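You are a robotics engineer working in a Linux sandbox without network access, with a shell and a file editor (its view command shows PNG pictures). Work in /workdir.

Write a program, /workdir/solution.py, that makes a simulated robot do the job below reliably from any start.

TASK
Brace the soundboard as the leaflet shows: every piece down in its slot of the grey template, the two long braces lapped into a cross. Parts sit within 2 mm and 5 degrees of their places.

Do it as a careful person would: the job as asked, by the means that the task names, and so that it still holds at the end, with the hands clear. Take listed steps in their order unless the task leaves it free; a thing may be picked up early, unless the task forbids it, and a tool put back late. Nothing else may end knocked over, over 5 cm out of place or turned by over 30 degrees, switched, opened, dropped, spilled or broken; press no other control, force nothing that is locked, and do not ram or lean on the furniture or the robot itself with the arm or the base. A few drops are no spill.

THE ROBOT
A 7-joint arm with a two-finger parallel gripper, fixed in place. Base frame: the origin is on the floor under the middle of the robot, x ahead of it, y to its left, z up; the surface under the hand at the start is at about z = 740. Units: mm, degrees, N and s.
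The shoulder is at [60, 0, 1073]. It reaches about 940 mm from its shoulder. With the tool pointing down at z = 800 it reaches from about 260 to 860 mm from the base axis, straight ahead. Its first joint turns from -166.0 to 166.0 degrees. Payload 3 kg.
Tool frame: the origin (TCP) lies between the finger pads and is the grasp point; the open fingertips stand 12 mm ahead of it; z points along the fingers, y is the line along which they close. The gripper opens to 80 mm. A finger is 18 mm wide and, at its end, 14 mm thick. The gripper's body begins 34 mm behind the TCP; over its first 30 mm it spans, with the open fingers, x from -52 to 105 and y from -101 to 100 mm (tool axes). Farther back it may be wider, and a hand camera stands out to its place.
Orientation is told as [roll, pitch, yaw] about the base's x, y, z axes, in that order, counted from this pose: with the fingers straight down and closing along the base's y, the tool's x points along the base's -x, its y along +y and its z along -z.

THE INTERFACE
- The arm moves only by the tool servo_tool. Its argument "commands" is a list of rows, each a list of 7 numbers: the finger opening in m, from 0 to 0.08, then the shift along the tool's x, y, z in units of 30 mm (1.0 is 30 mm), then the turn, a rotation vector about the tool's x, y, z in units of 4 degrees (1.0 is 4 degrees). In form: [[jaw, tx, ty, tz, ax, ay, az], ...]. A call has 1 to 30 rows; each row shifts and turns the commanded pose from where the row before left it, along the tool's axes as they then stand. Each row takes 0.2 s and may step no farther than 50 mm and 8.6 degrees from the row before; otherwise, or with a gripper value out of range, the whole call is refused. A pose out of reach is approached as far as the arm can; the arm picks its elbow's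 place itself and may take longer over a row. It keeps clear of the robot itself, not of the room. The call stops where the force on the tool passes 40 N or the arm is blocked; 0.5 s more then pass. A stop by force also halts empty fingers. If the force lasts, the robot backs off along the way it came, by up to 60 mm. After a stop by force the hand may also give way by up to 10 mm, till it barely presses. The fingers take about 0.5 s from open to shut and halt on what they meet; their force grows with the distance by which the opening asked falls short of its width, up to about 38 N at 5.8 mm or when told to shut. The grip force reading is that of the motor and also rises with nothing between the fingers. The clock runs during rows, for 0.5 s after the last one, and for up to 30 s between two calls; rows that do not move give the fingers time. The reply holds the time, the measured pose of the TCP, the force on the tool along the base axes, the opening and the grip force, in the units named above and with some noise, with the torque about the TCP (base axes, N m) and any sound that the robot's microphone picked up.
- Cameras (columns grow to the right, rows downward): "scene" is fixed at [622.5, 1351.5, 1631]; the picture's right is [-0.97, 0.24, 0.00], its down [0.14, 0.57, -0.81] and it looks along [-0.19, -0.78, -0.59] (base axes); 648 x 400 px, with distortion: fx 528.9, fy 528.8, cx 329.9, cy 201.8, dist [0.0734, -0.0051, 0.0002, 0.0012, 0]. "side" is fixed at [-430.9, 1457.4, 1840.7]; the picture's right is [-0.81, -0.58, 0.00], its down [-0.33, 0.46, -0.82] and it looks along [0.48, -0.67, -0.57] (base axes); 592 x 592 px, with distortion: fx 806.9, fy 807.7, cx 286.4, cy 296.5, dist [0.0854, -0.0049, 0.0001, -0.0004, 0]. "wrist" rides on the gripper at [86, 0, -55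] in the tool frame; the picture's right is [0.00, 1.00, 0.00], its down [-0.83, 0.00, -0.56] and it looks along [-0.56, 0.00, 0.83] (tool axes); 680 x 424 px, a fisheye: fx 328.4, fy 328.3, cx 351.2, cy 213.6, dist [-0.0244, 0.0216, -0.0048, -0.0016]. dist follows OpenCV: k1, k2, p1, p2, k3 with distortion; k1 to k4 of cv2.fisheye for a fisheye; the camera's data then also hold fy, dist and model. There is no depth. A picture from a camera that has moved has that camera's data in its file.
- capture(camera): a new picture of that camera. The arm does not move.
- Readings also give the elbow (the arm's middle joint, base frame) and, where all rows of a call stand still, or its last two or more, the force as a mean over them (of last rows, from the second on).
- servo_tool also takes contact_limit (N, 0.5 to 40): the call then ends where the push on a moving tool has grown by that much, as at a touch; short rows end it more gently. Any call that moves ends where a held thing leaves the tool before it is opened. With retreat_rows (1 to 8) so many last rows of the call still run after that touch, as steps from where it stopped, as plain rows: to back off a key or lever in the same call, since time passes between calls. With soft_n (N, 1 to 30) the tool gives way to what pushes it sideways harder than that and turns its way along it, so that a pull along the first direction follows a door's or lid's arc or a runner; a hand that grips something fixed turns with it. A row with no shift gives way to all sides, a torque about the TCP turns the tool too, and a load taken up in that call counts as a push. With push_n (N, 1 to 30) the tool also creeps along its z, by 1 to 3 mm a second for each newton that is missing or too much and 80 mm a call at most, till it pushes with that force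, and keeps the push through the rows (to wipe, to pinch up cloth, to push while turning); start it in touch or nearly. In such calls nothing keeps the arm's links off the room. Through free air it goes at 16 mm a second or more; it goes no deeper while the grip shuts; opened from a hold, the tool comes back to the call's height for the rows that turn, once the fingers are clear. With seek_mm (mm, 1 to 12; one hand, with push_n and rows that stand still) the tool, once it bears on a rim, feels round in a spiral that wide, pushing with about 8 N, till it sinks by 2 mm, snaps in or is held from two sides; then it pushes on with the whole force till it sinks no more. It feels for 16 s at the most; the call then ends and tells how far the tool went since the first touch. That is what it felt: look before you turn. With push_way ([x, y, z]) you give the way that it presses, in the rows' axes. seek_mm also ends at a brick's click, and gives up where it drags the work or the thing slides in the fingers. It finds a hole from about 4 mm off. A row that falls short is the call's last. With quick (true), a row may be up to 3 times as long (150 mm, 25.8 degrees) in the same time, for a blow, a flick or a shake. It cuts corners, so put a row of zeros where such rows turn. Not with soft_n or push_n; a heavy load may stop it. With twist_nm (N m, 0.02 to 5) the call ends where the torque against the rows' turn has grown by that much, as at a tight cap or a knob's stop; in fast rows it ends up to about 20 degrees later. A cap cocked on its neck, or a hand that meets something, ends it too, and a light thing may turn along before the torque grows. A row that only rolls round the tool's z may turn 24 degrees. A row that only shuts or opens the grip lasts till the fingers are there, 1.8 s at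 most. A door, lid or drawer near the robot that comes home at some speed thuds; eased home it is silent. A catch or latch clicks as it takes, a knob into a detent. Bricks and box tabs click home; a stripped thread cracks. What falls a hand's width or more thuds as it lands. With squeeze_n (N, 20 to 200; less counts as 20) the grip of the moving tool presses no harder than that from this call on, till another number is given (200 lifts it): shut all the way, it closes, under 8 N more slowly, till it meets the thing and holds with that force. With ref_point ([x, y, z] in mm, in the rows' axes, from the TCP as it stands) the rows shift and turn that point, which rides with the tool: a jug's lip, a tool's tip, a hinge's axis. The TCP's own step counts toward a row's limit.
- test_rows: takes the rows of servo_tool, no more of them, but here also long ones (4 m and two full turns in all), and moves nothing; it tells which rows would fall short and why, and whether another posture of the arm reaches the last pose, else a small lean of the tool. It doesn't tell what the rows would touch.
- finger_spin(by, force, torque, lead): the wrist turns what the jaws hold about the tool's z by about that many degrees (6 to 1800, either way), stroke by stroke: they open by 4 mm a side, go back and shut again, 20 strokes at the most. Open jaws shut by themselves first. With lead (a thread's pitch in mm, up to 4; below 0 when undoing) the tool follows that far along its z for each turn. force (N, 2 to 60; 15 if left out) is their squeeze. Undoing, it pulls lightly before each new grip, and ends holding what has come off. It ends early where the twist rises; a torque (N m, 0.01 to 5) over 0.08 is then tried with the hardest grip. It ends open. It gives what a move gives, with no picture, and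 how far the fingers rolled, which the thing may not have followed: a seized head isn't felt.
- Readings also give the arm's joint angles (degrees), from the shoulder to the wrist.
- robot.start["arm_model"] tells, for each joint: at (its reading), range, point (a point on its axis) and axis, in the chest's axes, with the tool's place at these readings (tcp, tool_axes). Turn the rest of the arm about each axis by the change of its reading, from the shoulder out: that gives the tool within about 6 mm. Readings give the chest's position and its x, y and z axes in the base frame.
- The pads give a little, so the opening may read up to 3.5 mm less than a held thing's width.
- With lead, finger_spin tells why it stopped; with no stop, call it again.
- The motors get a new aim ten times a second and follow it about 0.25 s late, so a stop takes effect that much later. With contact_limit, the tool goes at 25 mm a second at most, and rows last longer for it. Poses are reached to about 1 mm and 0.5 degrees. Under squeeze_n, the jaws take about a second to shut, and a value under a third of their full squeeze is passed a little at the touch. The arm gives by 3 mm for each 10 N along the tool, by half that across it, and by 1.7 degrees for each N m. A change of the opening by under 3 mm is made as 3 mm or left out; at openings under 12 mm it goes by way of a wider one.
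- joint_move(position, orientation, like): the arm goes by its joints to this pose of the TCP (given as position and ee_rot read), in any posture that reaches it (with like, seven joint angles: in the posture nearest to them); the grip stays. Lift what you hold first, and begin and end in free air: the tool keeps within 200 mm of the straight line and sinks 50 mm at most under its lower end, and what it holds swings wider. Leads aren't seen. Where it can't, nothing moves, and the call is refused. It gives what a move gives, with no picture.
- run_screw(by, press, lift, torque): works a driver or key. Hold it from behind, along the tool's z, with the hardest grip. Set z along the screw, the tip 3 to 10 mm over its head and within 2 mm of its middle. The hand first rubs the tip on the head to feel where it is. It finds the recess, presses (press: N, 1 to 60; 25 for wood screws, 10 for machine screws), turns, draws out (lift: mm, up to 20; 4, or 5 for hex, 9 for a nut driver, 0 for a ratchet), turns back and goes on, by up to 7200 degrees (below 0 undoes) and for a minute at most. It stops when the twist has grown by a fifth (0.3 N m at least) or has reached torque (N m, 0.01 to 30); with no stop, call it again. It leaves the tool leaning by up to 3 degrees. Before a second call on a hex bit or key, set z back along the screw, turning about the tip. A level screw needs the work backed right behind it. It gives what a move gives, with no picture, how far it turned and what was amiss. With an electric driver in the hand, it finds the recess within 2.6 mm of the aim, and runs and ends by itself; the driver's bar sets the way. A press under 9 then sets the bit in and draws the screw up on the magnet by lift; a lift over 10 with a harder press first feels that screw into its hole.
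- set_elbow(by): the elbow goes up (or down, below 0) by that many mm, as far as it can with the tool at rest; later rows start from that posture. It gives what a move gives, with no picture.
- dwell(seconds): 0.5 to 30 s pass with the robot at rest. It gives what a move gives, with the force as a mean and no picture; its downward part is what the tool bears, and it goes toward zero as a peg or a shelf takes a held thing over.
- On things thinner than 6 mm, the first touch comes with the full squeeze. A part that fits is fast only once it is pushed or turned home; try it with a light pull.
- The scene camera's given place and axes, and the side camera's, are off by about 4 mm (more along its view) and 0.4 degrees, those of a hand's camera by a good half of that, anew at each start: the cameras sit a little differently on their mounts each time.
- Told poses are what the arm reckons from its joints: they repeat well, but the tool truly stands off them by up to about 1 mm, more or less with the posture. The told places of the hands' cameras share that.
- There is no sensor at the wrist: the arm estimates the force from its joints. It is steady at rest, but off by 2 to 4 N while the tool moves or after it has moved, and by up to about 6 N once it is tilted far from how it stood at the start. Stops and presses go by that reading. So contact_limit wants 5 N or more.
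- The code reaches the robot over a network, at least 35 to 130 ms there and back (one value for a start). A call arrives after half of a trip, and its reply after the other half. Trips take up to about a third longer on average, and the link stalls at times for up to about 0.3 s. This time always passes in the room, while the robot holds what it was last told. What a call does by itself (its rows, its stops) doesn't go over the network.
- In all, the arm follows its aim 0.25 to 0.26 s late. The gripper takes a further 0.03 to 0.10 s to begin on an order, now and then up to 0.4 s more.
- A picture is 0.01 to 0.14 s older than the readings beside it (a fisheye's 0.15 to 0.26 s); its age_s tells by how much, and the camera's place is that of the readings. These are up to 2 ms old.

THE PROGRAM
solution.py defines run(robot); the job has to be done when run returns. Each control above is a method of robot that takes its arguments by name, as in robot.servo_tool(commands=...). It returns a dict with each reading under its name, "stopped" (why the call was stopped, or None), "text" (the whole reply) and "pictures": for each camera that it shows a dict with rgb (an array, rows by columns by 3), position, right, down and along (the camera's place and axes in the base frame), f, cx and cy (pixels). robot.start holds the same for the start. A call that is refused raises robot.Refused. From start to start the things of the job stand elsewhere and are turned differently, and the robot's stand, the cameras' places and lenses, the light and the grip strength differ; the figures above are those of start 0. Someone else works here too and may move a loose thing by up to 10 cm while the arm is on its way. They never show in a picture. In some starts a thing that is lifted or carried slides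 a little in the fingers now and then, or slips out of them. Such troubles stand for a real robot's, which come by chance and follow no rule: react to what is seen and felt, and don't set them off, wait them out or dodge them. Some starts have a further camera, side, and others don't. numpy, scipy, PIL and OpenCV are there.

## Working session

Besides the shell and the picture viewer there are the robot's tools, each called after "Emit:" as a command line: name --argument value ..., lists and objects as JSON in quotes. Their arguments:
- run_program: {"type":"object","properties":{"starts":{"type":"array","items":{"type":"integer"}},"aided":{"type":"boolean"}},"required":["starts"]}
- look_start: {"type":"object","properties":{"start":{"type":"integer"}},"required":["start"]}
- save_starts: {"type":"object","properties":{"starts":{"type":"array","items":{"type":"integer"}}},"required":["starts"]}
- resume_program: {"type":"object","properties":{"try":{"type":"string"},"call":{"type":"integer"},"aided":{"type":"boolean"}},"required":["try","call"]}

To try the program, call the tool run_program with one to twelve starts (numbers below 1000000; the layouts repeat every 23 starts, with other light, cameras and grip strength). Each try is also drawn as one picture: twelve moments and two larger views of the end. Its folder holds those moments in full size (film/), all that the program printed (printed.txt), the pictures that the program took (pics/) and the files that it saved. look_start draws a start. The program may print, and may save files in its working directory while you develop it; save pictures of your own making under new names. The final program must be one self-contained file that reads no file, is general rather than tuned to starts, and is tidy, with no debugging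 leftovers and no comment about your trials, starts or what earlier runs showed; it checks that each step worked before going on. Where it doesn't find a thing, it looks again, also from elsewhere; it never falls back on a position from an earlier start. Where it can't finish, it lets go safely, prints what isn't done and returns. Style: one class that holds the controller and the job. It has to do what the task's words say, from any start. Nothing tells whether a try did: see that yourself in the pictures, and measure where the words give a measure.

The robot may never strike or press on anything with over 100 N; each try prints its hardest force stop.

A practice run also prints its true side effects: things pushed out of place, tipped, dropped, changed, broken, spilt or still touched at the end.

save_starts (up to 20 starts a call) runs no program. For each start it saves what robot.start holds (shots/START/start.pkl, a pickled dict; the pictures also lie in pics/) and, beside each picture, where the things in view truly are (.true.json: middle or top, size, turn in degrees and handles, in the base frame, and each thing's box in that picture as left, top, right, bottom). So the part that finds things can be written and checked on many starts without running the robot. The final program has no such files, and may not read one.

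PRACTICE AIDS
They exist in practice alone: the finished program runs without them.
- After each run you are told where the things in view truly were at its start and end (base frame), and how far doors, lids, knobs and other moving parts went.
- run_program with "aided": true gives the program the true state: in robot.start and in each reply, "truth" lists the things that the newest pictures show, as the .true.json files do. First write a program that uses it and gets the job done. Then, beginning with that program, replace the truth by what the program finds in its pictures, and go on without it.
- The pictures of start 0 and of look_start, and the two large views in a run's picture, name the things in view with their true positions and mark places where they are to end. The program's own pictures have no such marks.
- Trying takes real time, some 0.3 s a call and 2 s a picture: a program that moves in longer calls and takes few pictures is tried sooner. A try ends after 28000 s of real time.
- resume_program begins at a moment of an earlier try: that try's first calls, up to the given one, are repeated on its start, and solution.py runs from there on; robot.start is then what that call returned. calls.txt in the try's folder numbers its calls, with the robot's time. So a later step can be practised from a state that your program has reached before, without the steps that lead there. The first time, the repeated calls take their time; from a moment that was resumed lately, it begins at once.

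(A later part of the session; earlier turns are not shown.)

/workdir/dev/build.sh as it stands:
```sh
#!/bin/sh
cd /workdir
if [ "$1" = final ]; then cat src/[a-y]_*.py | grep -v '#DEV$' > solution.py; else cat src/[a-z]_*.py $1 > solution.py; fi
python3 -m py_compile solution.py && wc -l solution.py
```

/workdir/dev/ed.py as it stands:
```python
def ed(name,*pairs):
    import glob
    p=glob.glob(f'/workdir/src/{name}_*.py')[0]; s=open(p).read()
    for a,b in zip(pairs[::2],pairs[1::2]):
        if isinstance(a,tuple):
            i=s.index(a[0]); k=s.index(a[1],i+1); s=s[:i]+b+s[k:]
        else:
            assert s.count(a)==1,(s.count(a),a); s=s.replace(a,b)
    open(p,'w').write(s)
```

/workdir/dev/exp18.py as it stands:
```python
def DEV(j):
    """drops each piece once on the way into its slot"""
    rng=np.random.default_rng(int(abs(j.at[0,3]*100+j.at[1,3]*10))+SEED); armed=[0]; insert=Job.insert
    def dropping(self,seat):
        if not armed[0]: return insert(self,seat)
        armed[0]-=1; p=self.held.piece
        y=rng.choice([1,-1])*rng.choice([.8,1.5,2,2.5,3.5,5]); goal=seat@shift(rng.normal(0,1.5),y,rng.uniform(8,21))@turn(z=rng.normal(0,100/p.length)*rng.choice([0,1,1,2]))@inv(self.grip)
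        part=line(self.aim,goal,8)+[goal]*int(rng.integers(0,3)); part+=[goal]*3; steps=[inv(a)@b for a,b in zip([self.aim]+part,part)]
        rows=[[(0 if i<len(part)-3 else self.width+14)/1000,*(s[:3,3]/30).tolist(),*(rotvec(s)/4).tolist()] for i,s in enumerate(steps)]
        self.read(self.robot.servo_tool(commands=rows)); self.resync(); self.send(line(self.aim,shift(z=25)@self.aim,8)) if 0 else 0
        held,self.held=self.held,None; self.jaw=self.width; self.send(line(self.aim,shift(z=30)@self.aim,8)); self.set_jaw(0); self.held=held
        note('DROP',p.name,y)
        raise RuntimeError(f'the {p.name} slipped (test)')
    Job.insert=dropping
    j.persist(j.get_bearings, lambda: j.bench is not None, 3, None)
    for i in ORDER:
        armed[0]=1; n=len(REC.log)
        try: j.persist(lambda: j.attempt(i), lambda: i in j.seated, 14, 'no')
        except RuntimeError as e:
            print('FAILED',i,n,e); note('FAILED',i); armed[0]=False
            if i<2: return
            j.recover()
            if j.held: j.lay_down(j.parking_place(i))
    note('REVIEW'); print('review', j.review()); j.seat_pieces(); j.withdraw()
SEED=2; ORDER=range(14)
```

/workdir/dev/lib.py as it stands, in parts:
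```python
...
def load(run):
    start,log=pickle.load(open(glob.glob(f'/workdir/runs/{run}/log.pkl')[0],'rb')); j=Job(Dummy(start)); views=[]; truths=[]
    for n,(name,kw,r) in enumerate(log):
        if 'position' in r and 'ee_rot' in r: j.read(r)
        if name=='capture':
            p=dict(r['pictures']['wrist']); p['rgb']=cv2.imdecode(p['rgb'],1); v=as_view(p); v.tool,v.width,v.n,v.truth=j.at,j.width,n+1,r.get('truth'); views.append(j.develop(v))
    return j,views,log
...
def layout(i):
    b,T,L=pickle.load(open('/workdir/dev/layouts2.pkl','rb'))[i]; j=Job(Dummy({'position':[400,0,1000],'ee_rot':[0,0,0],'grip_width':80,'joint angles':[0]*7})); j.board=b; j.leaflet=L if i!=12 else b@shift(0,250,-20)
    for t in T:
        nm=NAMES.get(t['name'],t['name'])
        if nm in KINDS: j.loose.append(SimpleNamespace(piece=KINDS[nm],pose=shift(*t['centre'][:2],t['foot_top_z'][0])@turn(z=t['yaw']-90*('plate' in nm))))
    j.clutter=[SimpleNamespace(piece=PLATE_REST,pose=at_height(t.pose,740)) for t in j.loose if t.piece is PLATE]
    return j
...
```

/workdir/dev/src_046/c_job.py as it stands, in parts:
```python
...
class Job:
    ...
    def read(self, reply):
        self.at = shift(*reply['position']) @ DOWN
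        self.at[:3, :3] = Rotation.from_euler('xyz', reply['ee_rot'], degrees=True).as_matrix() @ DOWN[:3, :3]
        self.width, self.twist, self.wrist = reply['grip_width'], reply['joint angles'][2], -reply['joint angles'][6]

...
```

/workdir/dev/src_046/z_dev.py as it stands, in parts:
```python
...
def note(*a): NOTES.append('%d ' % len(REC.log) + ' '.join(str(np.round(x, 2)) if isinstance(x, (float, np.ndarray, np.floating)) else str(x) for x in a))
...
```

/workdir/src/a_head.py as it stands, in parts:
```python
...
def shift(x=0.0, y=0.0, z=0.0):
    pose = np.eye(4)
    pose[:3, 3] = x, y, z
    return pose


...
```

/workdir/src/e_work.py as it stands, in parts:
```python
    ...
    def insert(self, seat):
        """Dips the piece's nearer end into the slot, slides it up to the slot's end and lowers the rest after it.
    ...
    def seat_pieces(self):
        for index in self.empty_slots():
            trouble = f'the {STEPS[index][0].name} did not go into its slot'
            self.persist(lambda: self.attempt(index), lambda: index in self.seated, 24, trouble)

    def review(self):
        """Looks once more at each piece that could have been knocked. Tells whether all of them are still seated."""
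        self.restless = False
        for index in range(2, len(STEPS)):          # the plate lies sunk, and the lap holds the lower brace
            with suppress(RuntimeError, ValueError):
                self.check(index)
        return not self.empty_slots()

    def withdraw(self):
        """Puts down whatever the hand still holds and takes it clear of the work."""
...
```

View /workdir/runs/049_start1012/film.png

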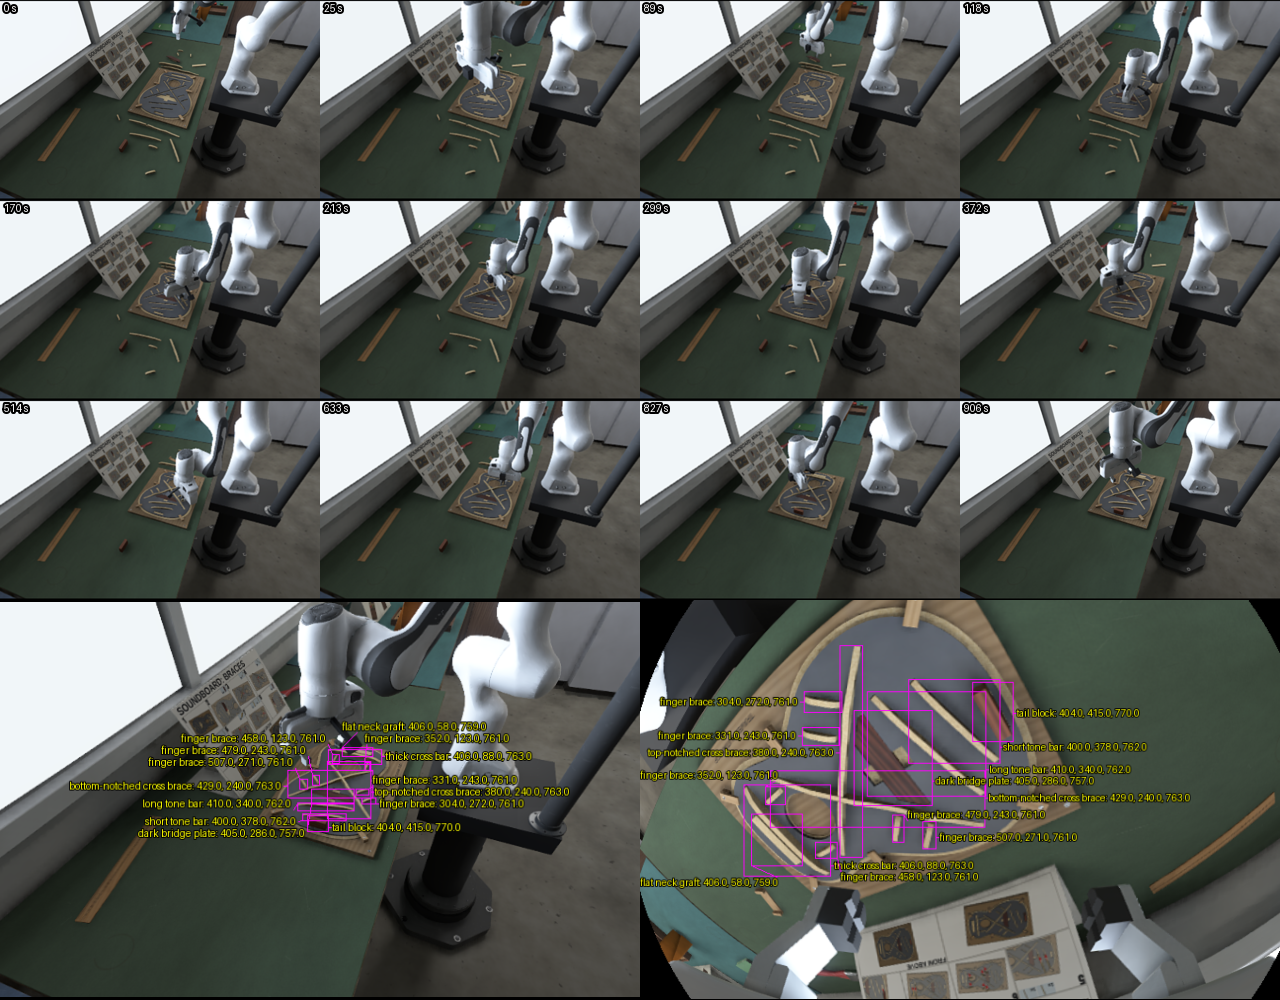

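```bash
cd /workdir; dev/build.sh; cat dev/sum.py | head -30
```

```text
1790 solution.py
"""short account of runs: true end errors against the program's own slots, and troubles"""
exec(open('/workdir/dev/lib.py').read())
import re, os
for d in sorted(glob.glob('/workdir/runs/'+sys.argv[1]+'*')):
    if not os.path.exists(d+'/trace.txt'): continue
    T=open(d+'/trace.txt').read().replace('top-notched cross brace','X1').replace('bottom-notched cross brace','X2').replace('finger brace','F').split('\n'); out=[]
    for l in T:
        n=l.split(' ')[0]
        if 'TROUBLE' in l: out.append(n+'!'+l.split('TROUBLE ')[1].replace('the ','').replace(' out of fingers','')[:34])
        elif 'FAILED' in l: out.append('\n  '+l)
        elif ' lay_down' in l: out.append(n+' park')
        elif ' stand_up' in l or ' roll_over' in l: out.append(n+' standup'+l[-5:].strip()[0])
        elif ' drag_clear' in l: out.append(n+' drag'+l[-5:].strip()[0])
        elif ' any_grasp' in l: out.append(n+' any')
        elif 'aim_at_slot' in l and l.endswith('None'): out.append(n+' slid')
        elif ' inspect' in l and l.endswith('None'): out.append(n+' gone:'+l.split()[2][:5])
        elif ' insert' in l and l.endswith('False'): out.append(n+' NOT IN')
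        elif ' check' in l and l.endswith('False'): out.append(n+' CHECK'+l.split()[2])
        elif ' missing [\'' in l: out.append(n+' miss'+l.split('missing')[1][:22])
        elif ' short [' in l: out.append(n+' short')
        elif ' rubbed' in l: out.append(n+' rub'+l.split()[2])
        elif 'passed its limit' in l: out.append(n+' FORCE')
    out=[o.replace(' slipped (test)','*').replace('standup','su') for o in out if not o.endswith(' any') and not o.endswith(' park')][:70]
    print(d.split('/')[-1],'taps',sum(' tap ' in l for l in T),'picks',sum(' pick ' in l for l in T),':','; '.join(out))
```

Emit:
run_program --starts '[1012,1020,1021,1022,1023,1024,1025,1026]' --aided true

```text
start 1012: the program ran to its end; ended at 854 s after 390 calls; force stops 0; side effects: none; picture: runs/050_start1012/film.png
truly, at the start (base frame, mm): top-notched cross brace middle [398.0, 506.0, 748.0], turned -2.0 degrees; bottom-notched cross brace middle [424.0, -21.0, 748.0], turned -2.0 degrees; thick cross bar middle [503.0, -60.0, 748.0], turned 1.0 degrees; long tone bar middle [413.0, 570.0, 747.0], turned 6.0 degrees; short tone bar middle [259.0, 585.0, 747.0], turned -53.0 degrees; finger brace middle [356.0, 607.0, 746.0], turned -177.0 degrees; finger brace middle [598.0, 510.0, 746.0], turned -43.0 degrees; finger brace middle [319.0, 719.0, 746.0], turned -143.0 degrees; finger brace middle [401.0, -245.0, 746.0], turned 103.0 degrees; finger brace middle [496.0, -285.0, 746.0], turned -173.0 degrees; finger brace middle [500.0, -227.0, 746.0], turned 120.0 degrees; flat neck graft middle [308.0, -133.0, 744.0], turned -151.0 degrees; tail block middle [482.0, 654.0, 755.0], turned -92.0 degrees; dark bridge plate middle [505.0, -145.0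, 753.0], turned -110.0 degrees; wooden rest middle [505.0, -145.0, 745.0], turned -20.0 degrees; bracing leaflet middle [752.0, 176.0, 873.0], turned -91.0 degrees
truly, at the end (base frame, mm): top-notched cross brace middle [380.0, 240.0, 763.0], turned -45.0 degrees; bottom-notched cross brace middle [429.0, 240.0, 763.0], turned -135.0 degrees; thick cross bar middle [405.0, 88.0, 763.0], turned 0.0 degrees; long tone bar middle [410.0, 340.0, 762.0], turned 14.0 degrees; short tone bar middle [401.0, 378.0, 762.0], turned 14.0 degrees; finger brace middle [507.0, 271.0, 761.0], turned 135.0 degrees; finger brace middle [479.0, 243.0, 761.0], turned -45.0 degrees; finger brace middle [331.0, 243.0, 761.0], turned -136.0 degrees; finger brace middle [303.0, 272.0, 761.0], turned -135.0 degrees; finger brace middle [352.0, 122.0, 761.0], turned -90.0 degrees; finger brace middle [458.0, 122.0, 761.0], turned 90.0 degrees; flat neck graft middle [405.0, 58.0, 759.0], turned 0.0 degrees; tail block middle [404.0, 415.0, 770.0], turned -180.0 degrees; dark bridge plate middle [405.0, 286.0, 757.0], turned -90.0 degrees
calls 390 cpu 41 seated 14

start 1020: the program ran to its end; ended at 892 s after 418 calls; force stops 0; side effects: none; picture: runs/050_start1020/film.png
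truly, at the start (base frame, mm): top-notched cross brace middle [682.0, 358.0, 748.0], turned -157.0 degrees; bottom-notched cross brace middle [342.0, -387.0, 748.0], turned -87.0 degrees; thick cross bar middle [514.0, -307.0, 748.0], turned 164.0 degrees; long tone bar middle [396.0, 511.0, 747.0], turned -8.0 degrees; short tone bar middle [756.0, 500.0, 747.0], turned 125.0 degrees; finger brace middle [502.0, 358.0, 746.0], turned 82.0 degrees; finger brace middle [436.0, 435.0, 746.0], turned 118.0 degrees; finger brace middle [349.0, 346.0, 746.0], turned -100.0 degrees; finger brace middle [501.0, -484.0, 746.0], turned 175.0 degrees; finger brace middle [696.0, -412.0, 746.0], turned 54.0 degrees; finger brace middle [419.0, -398.0, 746.0], turned -152.0 degrees; flat neck graft middle [658.0, -232.0, 744.0], turned 165.0 degrees; tail block middle [427.0, 319.0, 755.0], turned -63.0 degrees; dark bridge plate middle [586.0, -400.0, 753.0], turned -75.0 degrees
truly, at the end (base frame, mm): top-notched cross brace middle [480.0, 40.0, 763.0], turned -45.0 degrees; bottom-notched cross brace middle [530.0, 40.0, 763.0], turned -135.0 degrees; thick cross bar middle [504.0, -112.0, 763.0], turned 180.0 degrees; long tone bar middle [509.0, 140.0, 762.0], turned 14.0 degrees; short tone bar middle [500.0, 178.0, 762.0], turned -166.0 degrees; finger brace middle [578.0, 44.0, 761.0], turned -45.0 degrees; finger brace middle [431.0, 43.0, 761.0], turned 45.0 degrees; finger brace middle [607.0, 72.0, 761.0], turned 135.0 degrees; finger brace middle [452.0, -77.0, 761.0], turned -90.0 degrees; finger brace middle [558.0, -77.0, 761.0], turned 90.0 degrees; finger brace middle [403.0, 72.0, 761.0], turned -135.0 degrees; flat neck graft middle [505.0, -142.0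, 759.0], turned -180.0 degrees; tail block middle [506.0, 215.0, 770.0], turned 0.0 degrees; dark bridge plate middle [505.0, 86.0, 757.0], turned -90.0 degrees
calls 418 cpu 41 seated 14

start 1021: the program ran to its end; ended at 921 s after 447 calls; force stops 0; side effects: none; picture: runs/050_start1021/film.png
truly, at the start (base frame, mm): top-notched cross brace middle [255.0, 571.0, 748.0], turned 45.0 degrees; bottom-notched cross brace middle [664.0, 167.0, 748.0], turned 42.0 degrees; thick cross bar middle [711.0, 140.0, 748.0], turned 47.0 degrees; long tone bar middle [297.0, 717.0, 747.0], turned -121.0 degrees; short tone bar middle [183.0, 703.0, 747.0], turned 41.0 degrees; finger brace middle [368.0, 702.0, 746.0], turned 96.0 degrees; finger brace middle [10.0, 676.0, 746.0], turned 118.0 degrees; finger brace middle [108.0, 605.0, 746.0], turned -134.0 degrees; finger brace middle [794.0, 43.0, 746.0], turned -122.0 degrees; finger brace middle [629.0, 50.0, 746.0], turned 161.0 degrees; finger brace middle [592.0, 151.0, 746.0], turned -158.0 degrees; flat neck graft middle [551.0, 22.0, 744.0], turned 154.0 degrees; tail block middle [511.0, 552.0, 755.0], turned 131.0 degrees; dark bridge plate middle [792.0, 130.0, 753.0], turned -51.0 degrees
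truly, at the end (base frame, mm): top-notched cross brace middle [417.0, 332.0, 763.0], turned 0.0 degrees; bottom-notched cross brace middle [452.0, 367.0, 763.0], turned -90.0 degrees; thick cross bar middle [542.0, 242.0, 763.0], turned 45.0 degrees; long tone bar middle [367.0, 424.0, 762.0], turned -121.0 degrees; short tone bar middle [334.0, 444.0, 762.0], turned 59.0 degrees; finger brace middle [484.0, 445.0, 761.0], turned 0.0 degrees; finger brace middle [480.0, 230.0, 761.0], turned 135.0 degrees; finger brace middle [340.0, 300.0, 761.0], turned -90.0 degrees; finger brace middle [555.0, 304.0, 761.0], turned -45.0 degrees; finger brace middle [380.0, 300.0, 761.0], turned 90.0 degrees; finger brace middle [485.0, 404.0, 761.0], turned -180.0 degrees; flat neck graft middle [564.0, 222.0, 759.0], turned -135.0 degrees; tail block middle [311.0, 473.0, 770.0], turned 45.0 degrees; dark bridge plate middle [402.0, 383.0, 757.0], turned -45.0 degrees; bracing leaflet middle [690.0, 605.0, 873.0], turned -43.0 degrees
calls 447 cpu 35 seated 14

start 1022: the program ran to its end; ended at 1128 s after 524 calls; force stops 1, the hardest at 40 N; side effects: none; picture: runs/050_start1022/film.png
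truly, at the start (base frame, mm): top-notched cross brace middle [172.0, 538.0, 748.0], turned -136.0 degrees; bottom-notched cross brace middle [624.0, 164.0, 748.0], turned 38.0 degrees; thick cross bar middle [673.0, 105.0, 748.0], turned 40.0 degrees; long tone bar middle [266.0, 552.0, 747.0], turned -125.0 degrees; short tone bar middle [60.0, 638.0, 747.0], turned 46.0 degrees; finger brace middle [119.0, 601.0, 746.0], turned -34.0 degrees; finger brace middle [231.0, 697.0, 746.0], turned 68.0 degrees; finger brace middle [151.0, 668.0, 746.0], turned -39.0 degrees; finger brace middle [558.0, -1.0, 746.0], turned 3.0 degrees; finger brace middle [794.0, 262.0, 746.0], turned -99.0 degrees; finger brace middle [607.0, -106.0, 746.0], turned -12.0 degrees; flat neck graft middle [668.0, -145.0, 744.0], turned 59.0 degrees; tail block middle [130.0, 771.0, 755.0], turned -55.0 degrees; dark bridge plate middle [727.0, 55.0, 753.0], turned -62.0 degrees
truly, at the end (base frame, mm): top-notched cross brace middle [382.0, 297.0, 763.0], turned 0.0 degrees; bottom-notched cross brace middle [417.0, 332.0, 763.0], turned -90.0 degrees; thick cross bar middle [507.0, 207.0, 763.0], turned 45.0 degrees; long tone bar middle [332.0, 389.0, 762.0], turned -121.0 degrees; short tone bar middle [298.0, 408.0, 762.0], turned 59.0 degrees; finger brace middle [305.0, 265.0, 761.0], turned -90.0 degrees; finger brace middle [450.0, 409.0, 761.0], turned 0.0 degrees; finger brace middle [445.0, 194.0, 761.0], turned -45.0 degrees; finger brace middle [345.0, 264.0, 761.0], turned -90.0 degrees; finger brace middle [450.0, 369.0, 761.0], turned 0.0 degrees; finger brace middle [520.0, 269.0, 761.0], turned -45.0 degrees; flat neck graft middle [528.0, 185.0, 759.0], turned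 45.0 degrees; tail block middle [276.0, 438.0, 770.0], turned -135.0 degrees; dark bridge plate middle [367.0, 347.0, 757.0], turned -45.0 degrees; bracing leaflet middle [590.0, 552.0, 873.0], turned -47.0 degrees
calls 524 cpu 42 seated 14

start 1023: the program ran to its end; ended at 924 s after 426 calls; force stops 0; side effects: none; picture: runs/050_start1023/film.png
truly, at the start (base frame, mm): top-notched cross brace middle [569.0, 313.0, 748.0], turned 0.0 degrees; bottom-notched cross brace middle [523.0, -432.0, 748.0], turned 91.0 degrees; thick cross bar middle [737.0, -266.0, 748.0], turned 11.0 degrees; long tone bar middle [621.0, 390.0, 747.0], turned 162.0 degrees; short tone bar middle [670.0, 284.0, 747.0], turned 6.0 degrees; finger brace middle [505.0, 372.0, 746.0], turned 163.0 degrees; finger brace middle [446.0, 474.0, 746.0], turned -174.0 degrees; finger brace middle [610.0, 491.0, 746.0], turned -166.0 degrees; finger brace middle [613.0, -383.0, 746.0], turned -105.0 degrees; finger brace middle [688.0, -475.0, 746.0], turned 19.0 degrees; finger brace middle [474.0, -312.0, 746.0], turned -1.0 degrees; flat neck graft middle [582.0, -224.0, 744.0], turned -2.0 degrees; tail block middle [606.0, 550.0, 755.0], turned -163.0 degrees; dark bridge plate middle [728.0, -384.0, 753.0], turned -86.0 degrees
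truly, at the end (base frame, mm): top-notched cross brace middle [580.0, 40.0, 763.0], turned -45.0 degrees; bottom-notched cross brace middle [630.0, 40.0, 763.0], turned -135.0 degrees; thick cross bar middle [604.0, -112.0, 763.0], turned 0.0 degrees; long tone bar middle [610.0, 140.0, 762.0], turned -166.0 degrees; short tone bar middle [600.0, 177.0, 762.0], turned 14.0 degrees; finger brace middle [678.0, 43.0, 761.0], turned 135.0 degrees; finger brace middle [503.0, 72.0, 761.0], turned -135.0 degrees; finger brace middle [706.0, 72.0, 761.0], turned 135.0 degrees; finger brace middle [658.0, -78.0, 761.0], turned -90.0 degrees; finger brace middle [552.0, -78.0, 761.0], turned 90.0 degrees; finger brace middle [531.0, 43.0, 761.0], turned 45.0 degrees; flat neck graft middle [605.0, -142.0, 759.0], turned 0.0 degrees; tail block middle [605.0, 215.0, 770.0], turned -180.0 degrees; dark bridge plate middle [605.0, 86.0, 757.0], turned -90.0 degrees; bracing leaflet middle [928.0, 49.0, 873.0], turned -84.0 degrees
calls 426 cpu 41 seated 14

start 1024: the program ran to its end; ended at 1049 s after 481 calls; force stops 0; side effects: none; picture: runs/050_start1024/film.png
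truly, at the start (base frame, mm): top-notched cross brace middle [286.0, 606.0, 748.0], turned -140.0 degrees; bottom-notched cross brace middle [601.0, 198.0, 748.0], turned 45.0 degrees; thick cross bar middle [648.0, 191.0, 748.0], turned 53.0 degrees; long tone bar middle [192.0, 791.0, 747.0], turned 145.0 degrees; short tone bar middle [93.0, 431.0, 747.0], turned 128.0 degrees; finger brace middle [73.0, 505.0, 746.0], turned -31.0 degrees; finger brace middle [113.0, 698.0, 746.0], turned 43.0 degrees; finger brace middle [100.0, 598.0, 746.0], turned 180.0 degrees; finger brace middle [554.0, 59.0, 746.0], turned -92.0 degrees; finger brace middle [789.0, 101.0, 746.0], turned -128.0 degrees; finger brace middle [635.0, -32.0, 746.0], turned -26.0 degrees; flat neck graft middle [867.0, 171.0, 744.0], turned -30.0 degrees; tail block middle [200.0, 661.0, 755.0], turned 95.0 degrees; dark bridge plate middle [688.0, 90.0, 753.0], turned -37.0 degrees
truly, at the end (base frame, mm): top-notched cross brace middle [382.0, 368.0, 763.0], turned 0.0 degrees; bottom-notched cross brace middle [417.0, 403.0, 763.0], turned -90.0 degrees; thick cross bar middle [506.0, 278.0, 763.0], turned 45.0 degrees; long tone bar middle [332.0, 459.0, 762.0], turned 59.0 degrees; short tone bar middle [298.0, 479.0, 762.0], turned 59.0 degrees; finger brace middle [449.0, 440.0, 761.0], turned 0.0 degrees; finger brace middle [305.0, 335.0, 761.0], turned 90.0 degrees; finger brace middle [450.0, 480.0, 761.0], turned -180.0 degrees; finger brace middle [345.0, 335.0, 761.0], turned -90.0 degrees; finger brace middle [519.0, 341.0, 761.0], turned -45.0 degrees; finger brace middle [445.0, 265.0, 761.0], turned -45.0 degrees; flat neck graft middle [528.0, 257.0, 759.0], turned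 45.0 degrees; tail block middle [275.0, 509.0, 770.0], turned 45.0 degrees; dark bridge plate middle [367.0, 418.0, 757.0], turned -45.0 degrees
calls 481 cpu 41 seated 14

start 1025: the program ran to its end; ended at 929 s after 440 calls; force stops 0; side effects: none; picture: runs/050_start1025/film.png
truly, at the start (base frame, mm): top-notched cross brace middle [150.0, 550.0, 748.0], turned 48.0 degrees; bottom-notched cross brace middle [515.0, 195.0, 748.0], turned 48.0 degrees; thick cross bar middle [580.0, 198.0, 748.0], turned 50.0 degrees; long tone bar middle [235.0, 746.0, 747.0], turned 48.0 degrees; short tone bar middle [174.0, 830.0, 747.0], turned -24.0 degrees; finger brace middle [122.0, 804.0, 746.0], turned 138.0 degrees; finger brace middle [117.0, 627.0, 746.0], turned -66.0 degrees; finger brace middle [97.0, 706.0, 746.0], turned -176.0 degrees; finger brace middle [563.0, 6.0, 746.0], turned -139.0 degrees; finger brace middle [849.0, 202.0, 746.0], turned -150.0 degrees; finger brace middle [729.0, 68.0, 746.0], turned -102.0 degrees; flat neck graft middle [649.0, 132.0, 744.0], turned 45.0 degrees; tail block middle [24.0, 608.0, 755.0], turned 101.0 degrees; dark bridge plate middle [748.0, 240.0, 753.0], turned -28.0 degrees; bracing leaflet middle [635.0, 535.0, 873.0], turned -38.0 degrees; wooden rest middle [748.0, 240.0, 745.0], turned 62.0 degrees
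truly, at the end (base frame, mm): top-notched cross brace middle [311.0, 368.0, 763.0], turned 0.0 degrees; bottom-notched cross brace middle [346.0, 403.0, 763.0], turned -90.0 degrees; thick cross bar middle [436.0, 278.0, 763.0], turned 45.0 degrees; long tone bar middle [261.0, 459.0, 762.0], turned 59.0 degrees; short tone bar middle [227.0, 479.0, 762.0], turned -121.0 degrees; finger brace middle [235.0, 335.0, 761.0], turned 90.0 degrees; finger brace middle [378.0, 440.0, 761.0], turned -180.0 degrees; finger brace middle [379.0, 480.0, 761.0], turned -180.0 degrees; finger brace middle [275.0, 335.0, 761.0], turned -90.0 degrees; finger brace middle [374.0, 265.0, 761.0], turned -45.0 degrees; finger brace middle [449.0, 340.0, 761.0], turned -45.0 degrees; flat neck graft middle [458.0, 257.0, 759.0], turned 45.0 degrees; tail block middle [204.0, 509.0, 770.0], turned 45.0 degrees; dark bridge plate middle [296.0, 418.0, 757.0], turned -45.0 degrees
calls 440 cpu 39 seated 14

start 1026: the program ran to its end; ended at 1073 s after 525 calls; force stops 2, the hardest at 40 N; side effects: none; picture: runs/050_start1026/film.png
truly, at the start (base frame, mm): top-notched cross brace middle [291.0, 449.0, 748.0], turned 43.0 degrees; bottom-notched cross brace middle [707.0, 108.0, 748.0], turned 43.0 degrees; thick cross bar middle [820.0, 136.0, 748.0], turned 45.0 degrees; long tone bar middle [420.0, 521.0, 747.0], turned -139.0 degrees; short tone bar middle [336.0, 645.0, 747.0], turned 83.0 degrees; finger brace middle [284.0, 232.0, 746.0], turned -133.0 degrees; finger brace middle [153.0, 469.0, 746.0], turned -68.0 degrees; finger brace middle [199.0, 434.0, 746.0], turned 18.0 degrees; finger brace middle [849.0, 17.0, 746.0], turned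 -65.0 degrees; finger brace middle [727.0, 40.0, 746.0], turned -84.0 degrees; finger brace middle [603.0, -65.0, 746.0], turned 140.0 degrees; flat neck graft middle [683.0, -76.0, 744.0], turned 150.0 degrees; tail block middle [226.0, 615.0, 755.0], turned -168.0 degrees; dark bridge plate middle [938.0, 72.0, 753.0], turned -45.0 degrees
truly, at the end (base frame, mm): top-notched cross brace middle [488.0, 262.0, 763.0], turned 0.0 degrees; bottom-notched cross brace middle [523.0, 297.0, 763.0], turned -90.0 degrees; thick cross bar middle [612.0, 172.0, 763.0], turned 45.0 degrees; long tone bar middle [438.0, 354.0, 762.0], turned -121.0 degrees; short tone bar middle [404.0, 373.0, 762.0], turned 59.0 degrees; finger brace middle [555.0, 334.0, 761.0], turned -179.0 degrees; finger brace middle [411.0, 229.0, 761.0], turned -90.0 degrees; finger brace middle [556.0, 374.0, 761.0], turned 0.0 degrees; finger brace middle [551.0, 159.0, 761.0], turned -45.0 degrees; finger brace middle [626.0, 234.0, 761.0], turned -45.0 degrees; finger brace middle [451.0, 229.0, 761.0], turned 90.0 degrees; flat neck graft middle [634.0, 151.0, 759.0], turned 45.0 degrees; tail block middle [381.0, 403.0, 770.0], turned -135.0 degrees; dark bridge plate middle [473.0, 312.0, 757.0], turned -45.0 degrees
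calls 525 cpu 38 seated 14
```

```bash
cd /workdir; python3 dev/sum.py 050 | cut -c1-420; for s in 1022 1026; do grep -B4 -A3 "passed its limit" runs/050_start$s/trace.txt | cut -c1-190; echo; done
```

```text
050_start1012 taps 14 picks 14 : 
050_start1020 taps 14 picks 15 : 
050_start1021 taps 14 picks 15 : 69 rub0.3; 170 dragT
050_start1022 taps 16 picks 17 : 82 slid; 340!neck graft slipped; 361 FORCE; 362 dragT; 367 gone:neck; 377 suF; 406 suT
050_start1023 taps 14 picks 15 : 
050_start1024 taps 14 picks 19 : 53 slid; 69 slid; 70!bridge plate slipped; 95 slid
050_start1025 taps 14 picks 17 : 
050_start1026 taps 14 picks 19 : 95 slid; 290!F slipped; 310 FORCE; 310!fingers did not close on F; 332 FORCE
355 any_grasp neck graft(560.2 147.3 751.0 48.3)0.79 . -> .
357    along [ 0.12  0.14 -0.03] -0.11 0.76 dz -0.3
359    trim 0 [-0.46 -0.17  0.21] [ 0.2  -0.   -0.28]
360    drag -0.0 [ 15.   -25.98   0.  ] 2.39 [-1.6, 1.1, 5.1]
361    stop: stopped in row 5: the force on the tool passed its limit at 40 N (the readings are from af z=771.6 w=0.0 [-1.0, 1.2, -0.1]
361    dragged [ 6.7 -0.2  0. ] [-1.0, 1.2, -0.1]
362 drag_clear neck graft(566.9 147.1 751.0 48.3)0.79 . . -> True
364    side neck graft(571.2 144.2 751.3 45.3)0.41 [ 0. -0.  1.]

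304 any_grasp finger brace(318.9 371.8 751.5 57.0)0.70 . -> .
306    along [-0.28 -0.01 -0.07] -0.04 0.73 dz -0.29
308    trim 0 [-0.32 -0.42  0.53] [-0.3  -0.   -0.05]
309    trim 0 [-0.18 -0.39  0.53] [-0.2  -0.   -0.05]
310    stop: stopped in row 1: the force on the tool passed its limit at 40 N (the readings are from af z=764.3 w=44.5 [-0.5, -0.3, -0.4]
310    width 44.5 42.0 axis 0 [ 56.15 450.22 764.3  -89.15   0.     0.  ]
310 attempt TROUBLE the fingers did not close on the finger brace
312 recover -> None
--
317 inspect finger brace(318.1 370.7 751.7 56.9)0.69 -> .
317 any_grasp finger brace(318.1 370.7 751.7 56.9)0.69 . -> .
319    along [-0.05 -0.47  0.02] -2.5 0.57 dz 0.03
321    trim 0 [-0.19 -0.01  0.2 ] [-0.1  -0.1  -0.32]
332    stop: stopped in row 3: the force on the tool passed its limit at 40 N (the readings are from af z=766.3 w=47.9 [-0.2, -1.8, 0.2]
334    trim 12 [-0.03 -0.13 -1.1 ] [ 2.1   0.59 -0.33]
335    width 41.0 42.0 axis 0 [ 55.7  451.14 765.8   88.8   -2.1    0.4 ]
336 pick finger brace(318.5 370.4 751.7 54.4)0.69 . . . -> None
```

```bash
cd /workdir; cat > /tmp/e.py <<'EOF'
import sys; sys.path.insert(0,'/workdir/dev')
from ed import ed
ed('c',
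'''        self.width, self.twist, self.wrist = reply['grip_width'], reply['joint angles'][2], -reply['joint angles'][6]
''','''        self.width, self.load = reply['grip_width'], norm(reply['force'])
        self.twist, self.wrist = reply['joint angles'][2], -reply['joint angles'][6]
''',
'''            if (abs(error) < np.multiply(slack, 1 + count / 12)).all():
''','''            if (abs(error) < np.multiply(slack, 1 + count / 12)).all() or self.load > 14:
''',
'''        """The arm makes small moves only roughly: aims anew until a point of the tool is within slack of its goal."""
''','''        """Aims anew until a point of the tool is within slack of its goal, or blocked: small moves come out rough."""
''')
ed('e','''shift(*way) @ self.aim, 3), contact_limit=20)''','''shift(*way) @ self.aim, 1.5), contact_limit=17)''')
EOF
python3 /tmp/e.py; sed -i "s/'grip_width':80,'joint angles'/'grip_width':80,'force':[0,0,0],'joint angles'/" dev/lib.py; awk 'length>120' src/[a-e]*.py | grep -v '#DEV'; cat dev/exp11.py; python3 - <<'EOF'
import pickle,glob,numpy as np
F=[]
for f in glob.glob('/workdir/runs/050*/log.pkl'):
    L=pickle.load(open(f,'rb'))[1]
    F+=[np.linalg.norm(r['force']) for n,k,r in L if n=='servo_tool' and 'contact_limit' not in k and len(k['commands'])==3]
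print(len(F),np.percentile(F,[50,90,99,99.9,100]))
EOF
```

```text
def DEV(j):
    rng=np.random.default_rng(int(abs(j.at[0,3]*100+j.at[1,3]*10))+SEED); armed=[False]; move=Job.move; travel=Job.travel
    def dropping(self,poses,**o):
        if not (self.held and armed[0] and len(poses)>12 and self.aim[2,3]<900 and not o): return move(self,poses,**o)
        armed[0]=False; k=int(rng.integers(4,len(poses))); a=max(0,k-20)
        if a: self.send(poses[:a])
        part=(poses+poses[-1:]*3)[a:k+3]; steps=[inv(p)@q for p,q in zip([self.aim]+part,part)]
        rows=[[(0 if i<len(part)-3 else self.width+14)/1000,*(s[:3,3]/30).tolist(),*(rotvec(s)/4).tolist()] for i,s in enumerate(steps)]
        self.read(self.robot.servo_tool(commands=rows)); self.resync(); self.set_jaw(0)
        raise RuntimeError(f'the {self.held.piece.name} slipped (test)')
    Job.move=dropping
    j.persist(j.get_bearings, lambda: j.bench is not None, 3, None)
    for i in range(14):
        armed[0]=True; n=len(REC.log)
        try: j.persist(lambda: j.attempt(i), lambda: i in j.seated, 10, 'no')
        except RuntimeError as e:
            print('FAILED',i,n,e); note('FAILED',i); armed[0]=False
            if i<2: return
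            j.recover()
            if j.held: j.lay_down(j.parking_place(i))
SEED=0
845 [ 1.80277564  3.01893847  8.53001668 31.11689066 34.7162786 ]
```

```bash
cd /workdir; python3 - <<'EOF'
s=open('/workdir/dev/exp11.py').read()
s=s.replace("SEED=0","    note('REVIEW'); print('review', j.review()); j.seat_pieces(); j.withdraw()\nSEED=5").replace("i in j.seated, 10,","i in j.seated, 16,")
open('/workdir/dev/exp11.py','w').write(s)
EOF
dev/build.sh dev/exp11.py
```

```text
1813 solution.py
```

Emit:
run_program --starts '[1027,1028,1029,1030,1031,1032]' --aided true

```text
start 1027: the program ran to its end; ended at 1805 s after 859 calls; force stops 0; side effects: none; picture: runs/051_start1027/film.png
truly, at the start (base frame, mm): top-notched cross brace middle [336.0, 373.0, 748.0], turned 45.0 degrees; bottom-notched cross brace middle [704.0, 22.0, 748.0], turned 41.0 degrees; thick cross bar middle [734.0, -29.0, 748.0], turned 56.0 degrees; long tone bar middle [378.0, 482.0, 747.0], turned 48.0 degrees; short tone bar middle [258.0, 509.0, 747.0], turned 110.0 degrees; finger brace middle [187.0, 446.0, 746.0], turned 33.0 degrees; finger brace middle [552.0, 523.0, 746.0], turned 76.0 degrees; finger brace middle [402.0, 554.0, 746.0], turned 56.0 degrees; finger brace middle [439.0, 7.0, 746.0], turned -3.0 degrees; finger brace middle [676.0, -164.0, 746.0], turned -7.0 degrees; finger brace middle [734.0, -206.0, 746.0], turned 126.0 degrees; flat neck graft middle [843.0, -179.0, 744.0], turned -104.0 degrees; tail block middle [183.0, 374.0, 755.0], turned -177.0 degrees; dark bridge plate middle [917.0, -18.0, 753.0], turned -20.0 degrees
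truly, at the end (base frame, mm): top-notched cross brace middle [489.0, 191.0, 763.0], turned 0.0 degrees; bottom-notched cross brace middle [524.0, 225.0, 763.0], turned -90.0 degrees; thick cross bar middle [613.0, 101.0, 763.0], turned 45.0 degrees; long tone bar middle [439.0, 283.0, 762.0], turned 59.0 degrees; short tone bar middle [404.0, 302.0, 762.0], turned 59.0 degrees; finger brace middle [556.0, 303.0, 761.0], turned 0.0 degrees; finger brace middle [555.0, 263.0, 761.0], turned 0.0 degrees; finger brace middle [412.0, 158.0, 761.0], turned 90.0 degrees; finger brace middle [451.0, 158.0, 761.0], turned -91.0 degrees; finger brace middle [626.0, 163.0, 761.0], turned -45.0 degrees; finger brace middle [551.0, 88.0, 761.0], turned -45.0 degrees; flat neck graft middle [634.0, 79.0, 759.0], turned -135.0 degrees; tail block middle [382.0, 333.0, 770.0], turned -135.0 degrees; dark bridge plate middle [473.0, 241.0, 757.0], turned -45.0 degrees; bracing leaflet middle [781.0, 397.0, 873.0], turned -41.0 degrees
review True
calls 859 cpu 69 seated 14

start 1028: the program ran to its end; ended at 1821 s after 873 calls; force stops 1, the hardest at 40 N; side effects: none; picture: runs/051_start1028/film.png
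truly, at the start (base frame, mm): top-notched cross brace middle [294.0, 432.0, 748.0], turned 50.0 degrees; bottom-notched cross brace middle [760.0, 128.0, 748.0], turned -139.0 degrees; thick cross bar middle [719.0, 11.0, 748.0], turned -146.0 degrees; long tone bar middle [147.0, 451.0, 747.0], turned -39.0 degrees; short tone bar middle [449.0, 610.0, 747.0], turned -172.0 degrees; finger brace middle [244.0, 656.0, 746.0], turned 37.0 degrees; finger brace middle [138.0, 645.0, 746.0], turned 156.0 degrees; finger brace middle [411.0, 725.0, 746.0], turned -137.0 degrees; finger brace middle [614.0, -15.0, 746.0], turned -142.0 degrees; finger brace middle [474.0, 42.0, 746.0], turned -108.0 degrees; finger brace middle [847.0, 100.0, 746.0], turned 96.0 degrees; flat neck graft middle [854.0, -124.0, 744.0], turned 89.0 degrees; tail block middle [298.0, 512.0, 755.0], turned 28.0 degrees; dark bridge plate middle [787.0, -43.0, 753.0], turned -32.0 degrees
truly, at the end (base frame, mm): top-notched cross brace middle [488.0, 262.0, 763.0], turned 0.0 degrees; bottom-notched cross brace middle [523.0, 296.0, 763.0], turned -90.0 degrees; thick cross bar middle [612.0, 172.0, 763.0], turned -135.0 degrees; long tone bar middle [438.0, 353.0, 762.0], turned -121.0 degrees; short tone bar middle [404.0, 373.0, 762.0], turned -121.0 degrees; finger brace middle [626.0, 235.0, 761.0], turned 135.0 degrees; finger brace middle [550.0, 159.0, 761.0], turned 135.0 degrees; finger brace middle [556.0, 374.0, 761.0], turned -180.0 degrees; finger brace middle [451.0, 229.0, 761.0], turned -90.0 degrees; finger brace middle [555.0, 334.0, 761.0], turned 0.0 degrees; finger brace middle [411.0, 229.0, 761.0], turned 90.0 degrees; flat neck graft middle [634.0, 150.0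, 759.0], turned 45.0 degrees; tail block middle [382.0, 404.0, 770.0], turned 45.0 degrees; dark bridge plate middle [473.0, 312.0, 757.0], turned -45.0 degrees; bracing leaflet middle [767.0, 533.0, 873.0], turned -52.0 degrees
review True
calls 873 cpu 76 seated 14

start 1029: the program ran to its end; ended at 512 s after 231 calls; force stops 0; side effects: none; picture: runs/051_start1029/film.png
truly, at the start (base frame, mm): top-notched cross brace middle [226.0, 502.0, 748.0], turned 45.0 degrees; bottom-notched cross brace middle [601.0, 128.0, 748.0], turned 45.0 degrees; thick cross bar middle [669.0, 92.0, 748.0], turned 13.0 degrees; long tone bar middle [364.0, 606.0, 747.0], turned -42.0 degrees; short tone bar middle [188.0, 622.0, 747.0], turned -38.0 degrees; finger brace middle [268.0, 604.0, 746.0], turned -78.0 degrees; finger brace middle [290.0, 745.0, 746.0], turned -28.0 degrees; finger brace middle [103.0, 507.0, 746.0], turned -178.0 degrees; finger brace middle [552.0, -57.0, 746.0], turned -60.0 degrees; finger brace middle [686.0, -22.0, 746.0], turned -75.0 degrees; finger brace middle [574.0, 5.0, 746.0], turned 179.0 degrees; flat neck graft middle [616.0, -114.0, 744.0], turned -178.0 degrees; tail block middle [49.0, 487.0, 755.0], turned -63.0 degrees; dark bridge plate middle [776.0, 81.0, 753.0], turned -45.0 degrees
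truly, at the end (base frame, mm): top-notched cross brace middle [225.0, 503.0, 748.0], turned 44.0 degrees; bottom-notched cross brace middle [601.0, 128.0, 748.0], turned 45.0 degrees; thick cross bar middle [669.0, 92.0, 748.0], turned 13.0 degrees; long tone bar middle [364.0, 606.0, 747.0], turned -42.0 degrees; short tone bar middle [188.0, 622.0, 747.0], turned -38.0 degrees; finger brace middle [268.0, 604.0, 746.0], turned -78.0 degrees; finger brace middle [290.0, 745.0, 746.0], turned -28.0 degrees; finger brace middle [103.0, 507.0, 746.0], turned -178.0 degrees; finger brace middle [552.0, -57.0, 746.0], turned -60.0 degrees; finger brace middle [686.0, -22.0, 746.0], turned -75.0 degrees; finger brace middle [574.0, 5.0, 746.0], turned 179.0 degrees; flat neck graft middle [616.0, -114.0, 744.0], turned -178.0 degrees; tail block middle [49.0, 487.0, 755.0], turned -63.0 degrees; dark bridge plate middle [156.0, 411.0, 742.0], turned -47.0 degrees
FAILED 0 35 the bridge plate lies where the hand cannot take it
calls 231 cpu 62 seated 0

start 1030: the program ran to its end; ended at 2019 s after 974 calls; force stops 0; side effects: none; picture: runs/051_start1030/film.png
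truly, at the start (base frame, mm): top-notched cross brace middle [253.0, 544.0, 748.0], turned 50.0 degrees; bottom-notched cross brace middle [593.0, 148.0, 748.0], turned 45.0 degrees; thick cross bar middle [720.0, 146.0, 748.0], turned 30.0 degrees; long tone bar middle [342.0, 723.0, 747.0], turned -36.0 degrees; short tone bar middle [66.0, 421.0, 747.0], turned 17.0 degrees; finger brace middle [289.0, 527.0, 746.0], turned 50.0 degrees; finger brace middle [41.0, 590.0, 746.0], turned 29.0 degrees; finger brace middle [250.0, 674.0, 746.0], turned 31.0 degrees; finger brace middle [452.0, 1.0, 746.0], turned 111.0 degrees; finger brace middle [681.0, -46.0, 746.0], turned -106.0 degrees; finger brace middle [800.0, 68.0, 746.0], turned -134.0 degrees; flat neck graft middle [557.0, 6.0, 744.0], turned -162.0 degrees; tail block middle [108.0, 505.0, 755.0], turned 109.0 degrees; dark bridge plate middle [816.0, 152.0, 753.0], turned -49.0 degrees
truly, at the end (base frame, mm): top-notched cross brace middle [382.0, 297.0, 763.0], turned 0.0 degrees; bottom-notched cross brace middle [417.0, 332.0, 763.0], turned -90.0 degrees; thick cross bar middle [506.0, 207.0, 763.0], turned 45.0 degrees; long tone bar middle [332.0, 389.0, 762.0], turned -121.0 degrees; short tone bar middle [299.0, 409.0, 762.0], turned 59.0 degrees; finger brace middle [450.0, 409.0, 761.0], turned 0.0 degrees; finger brace middle [305.0, 265.0, 761.0], turned -90.0 degrees; finger brace middle [450.0, 369.0, 761.0], turned 0.0 degrees; finger brace middle [345.0, 265.0, 761.0], turned 90.0 degrees; finger brace middle [519.0, 270.0, 761.0], turned -45.0 degrees; finger brace middle [444.0, 195.0, 761.0], turned 135.0 degrees; flat neck graft middle [528.0, 187.0, 759.0], turned -135.0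 degrees; tail block middle [276.0, 439.0, 770.0], turned 45.0 degrees; dark bridge plate middle [367.0, 347.0, 757.0], turned -45.0 degrees
review True
calls 974 cpu 78 seated 14

start 1031: the program ran to its end; ended at 1780 s after 853 calls; force stops 0; side effects: none; picture: runs/051_start1031/film.png
truly, at the start (base frame, mm): top-notched cross brace middle [278.0, 518.0, 748.0], turned -151.0 degrees; bottom-notched cross brace middle [687.0, 124.0, 748.0], turned 56.0 degrees; thick cross bar middle [746.0, 328.0, 748.0], turned -45.0 degrees; long tone bar middle [362.0, 680.0, 747.0], turned 121.0 degrees; short tone bar middle [188.0, 708.0, 747.0], turned 62.0 degrees; finger brace middle [247.0, 590.0, 746.0], turned -163.0 degrees; finger brace middle [105.0, 482.0, 746.0], turned 177.0 degrees; finger brace middle [166.0, 550.0, 746.0], turned -73.0 degrees; finger brace middle [848.0, 50.0, 746.0], turned -66.0 degrees; finger brace middle [558.0, -2.0, 746.0], turned 38.0 degrees; finger brace middle [674.0, -10.0, 746.0], turned 120.0 degrees; flat neck graft middle [781.0, -70.0, 744.0], turned -21.0 degrees; tail block middle [426.0, 702.0, 755.0], turned 107.0 degrees; dark bridge plate middle [914.0, 109.0, 753.0], turned -17.0 degrees
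truly, at the end (base frame, mm): top-notched cross brace middle [453.0, 297.0, 763.0], turned 0.0 degrees; bottom-notched cross brace middle [488.0, 332.0, 763.0], turned -90.0 degrees; thick cross bar middle [578.0, 207.0, 763.0], turned -135.0 degrees; long tone bar middle [403.0, 389.0, 762.0], turned 59.0 degrees; short tone bar middle [369.0, 408.0, 762.0], turned 59.0 degrees; finger brace middle [520.0, 369.0, 761.0], turned -180.0 degrees; finger brace middle [376.0, 264.0, 761.0], turned -90.0 degrees; finger brace middle [520.0, 409.0, 761.0], turned 180.0 degrees; finger brace middle [591.0, 269.0, 761.0], turned -45.0 degrees; finger brace middle [416.0, 264.0, 761.0], turned 90.0 degrees; finger brace middle [516.0, 194.0, 761.0], turned 135.0 degrees; flat neck graft middle [599.0, 186.0, 759.0], turned 45.0 degrees; tail block middle [346.0, 438.0, 770.0], turned 45.0 degrees; dark bridge plate middle [438.0, 347.0, 757.0], turned -45.0 degrees; bracing leaflet middle [709.0, 569.0, 873.0], turned -46.0 degrees
review True
calls 853 cpu 72 seated 14

start 1032: the program ran to its end; ended at 22620 s after 11854 calls; force stops 0; side effects: br finger0 on the floor; picture: runs/051_start1032/film.png
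truly, at the start (base frame, mm): top-notched cross brace middle [53.0, 561.0, 748.0], turned -47.0 degrees; bottom-notched cross brace middle [708.0, 164.0, 748.0], turned 42.0 degrees; thick cross bar middle [730.0, -45.0, 748.0], turned 121.0 degrees; long tone bar middle [327.0, 617.0, 747.0], turned -115.0 degrees; short tone bar middle [356.0, 779.0, 747.0], turned 128.0 degrees; finger brace middle [192.0, 252.0, 746.0], turned 59.0 degrees; finger brace middle [175.0, 731.0, 746.0], turned -110.0 degrees; finger brace middle [69.0, 479.0, 746.0], turned -161.0 degrees; finger brace middle [603.0, -31.0, 746.0], turned 132.0 degrees; finger brace middle [857.0, 8.0, 746.0], turned 78.0 degrees; finger brace middle [498.0, 45.0, 746.0], turned 57.0 degrees; flat neck graft middle [730.0, 120.0, 744.0], turned 42.0 degrees; tail block middle [187.0, 536.0, 755.0], turned 124.0 degrees; dark bridge plate middle [809.0, 121.0, 753.0], turned -33.0 degrees; bracing leaflet middle [628.0, 532.0, 873.0], turned -40.0 degrees
truly, at the end (base frame, mm): top-notched cross brace middle [382.0, 297.0, 763.0], turned 0.0 degrees; bottom-notched cross brace middle [417.0, 332.0, 763.0], turned -90.0 degrees; thick cross bar middle [507.0, 207.0, 763.0], turned 45.0 degrees; long tone bar middle [333.0, 389.0, 762.0], turned -121.0 degrees; short tone bar middle [298.0, 409.0, 762.0], turned 59.0 degrees; finger brace middle [227.0, 321.0, 3.0], turned -38.0 degrees; finger brace middle [305.0, 265.0, 761.0], turned -90.0 degrees; finger brace middle [345.0, 264.0, 761.0], turned -90.0 degrees; finger brace middle [450.0, 409.0, 761.0], turned 180.0 degrees; finger brace middle [520.0, 269.0, 761.0], turned 135.0 degrees; finger brace middle [450.0, 369.0, 761.0], turned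 180.0 degrees; flat neck graft middle [528.0, 185.0, 759.0], turned 45.0 degrees; tail block middle [275.0, 438.0, 770.0], turned 45.0 degrees; dark bridge plate middle [367.0, 347.0, 757.0], turned -45.0 degrees; bracing leaflet middle [628.0, 532.0, 873.0], turned -40.0 degrees; wooden rest middle [806.0, 123.0, 745.0], turned 54.0 degrees
FAILED 10 741 no finger brace was found
review False
Traceback (most recent call last):
  File "solution.py", line 1788, in run
    try: DEV(j) if 'DEV' in globals() else j.run()
         ~~~^^^
  File "solution.py", line 1812, in DEV
    note('REVIEW'); print('review', j.review()); j.seat_pieces(); j.withdraw()
                                                 ~~~~~~~~~~~~~^^
  File "solution.py", line 1700, in seat_pieces
    self.persist(lambda: self.attempt(index), lambda: index in self.seated, 24, trouble)
    ~~~~~~~~~~~~^^^^^^^^^^^^^^^^^^^^^^^^^^^^^^^^^^^^^^^^^^^^^^^^^^^^^^^^^^^^^^^^^^^^^^^^
  File "solution.py", line 1695, in persist
    raise RuntimeError(trouble)
RuntimeError: no finger brace was found

calls 11854 cpu 1283 seated 13
```

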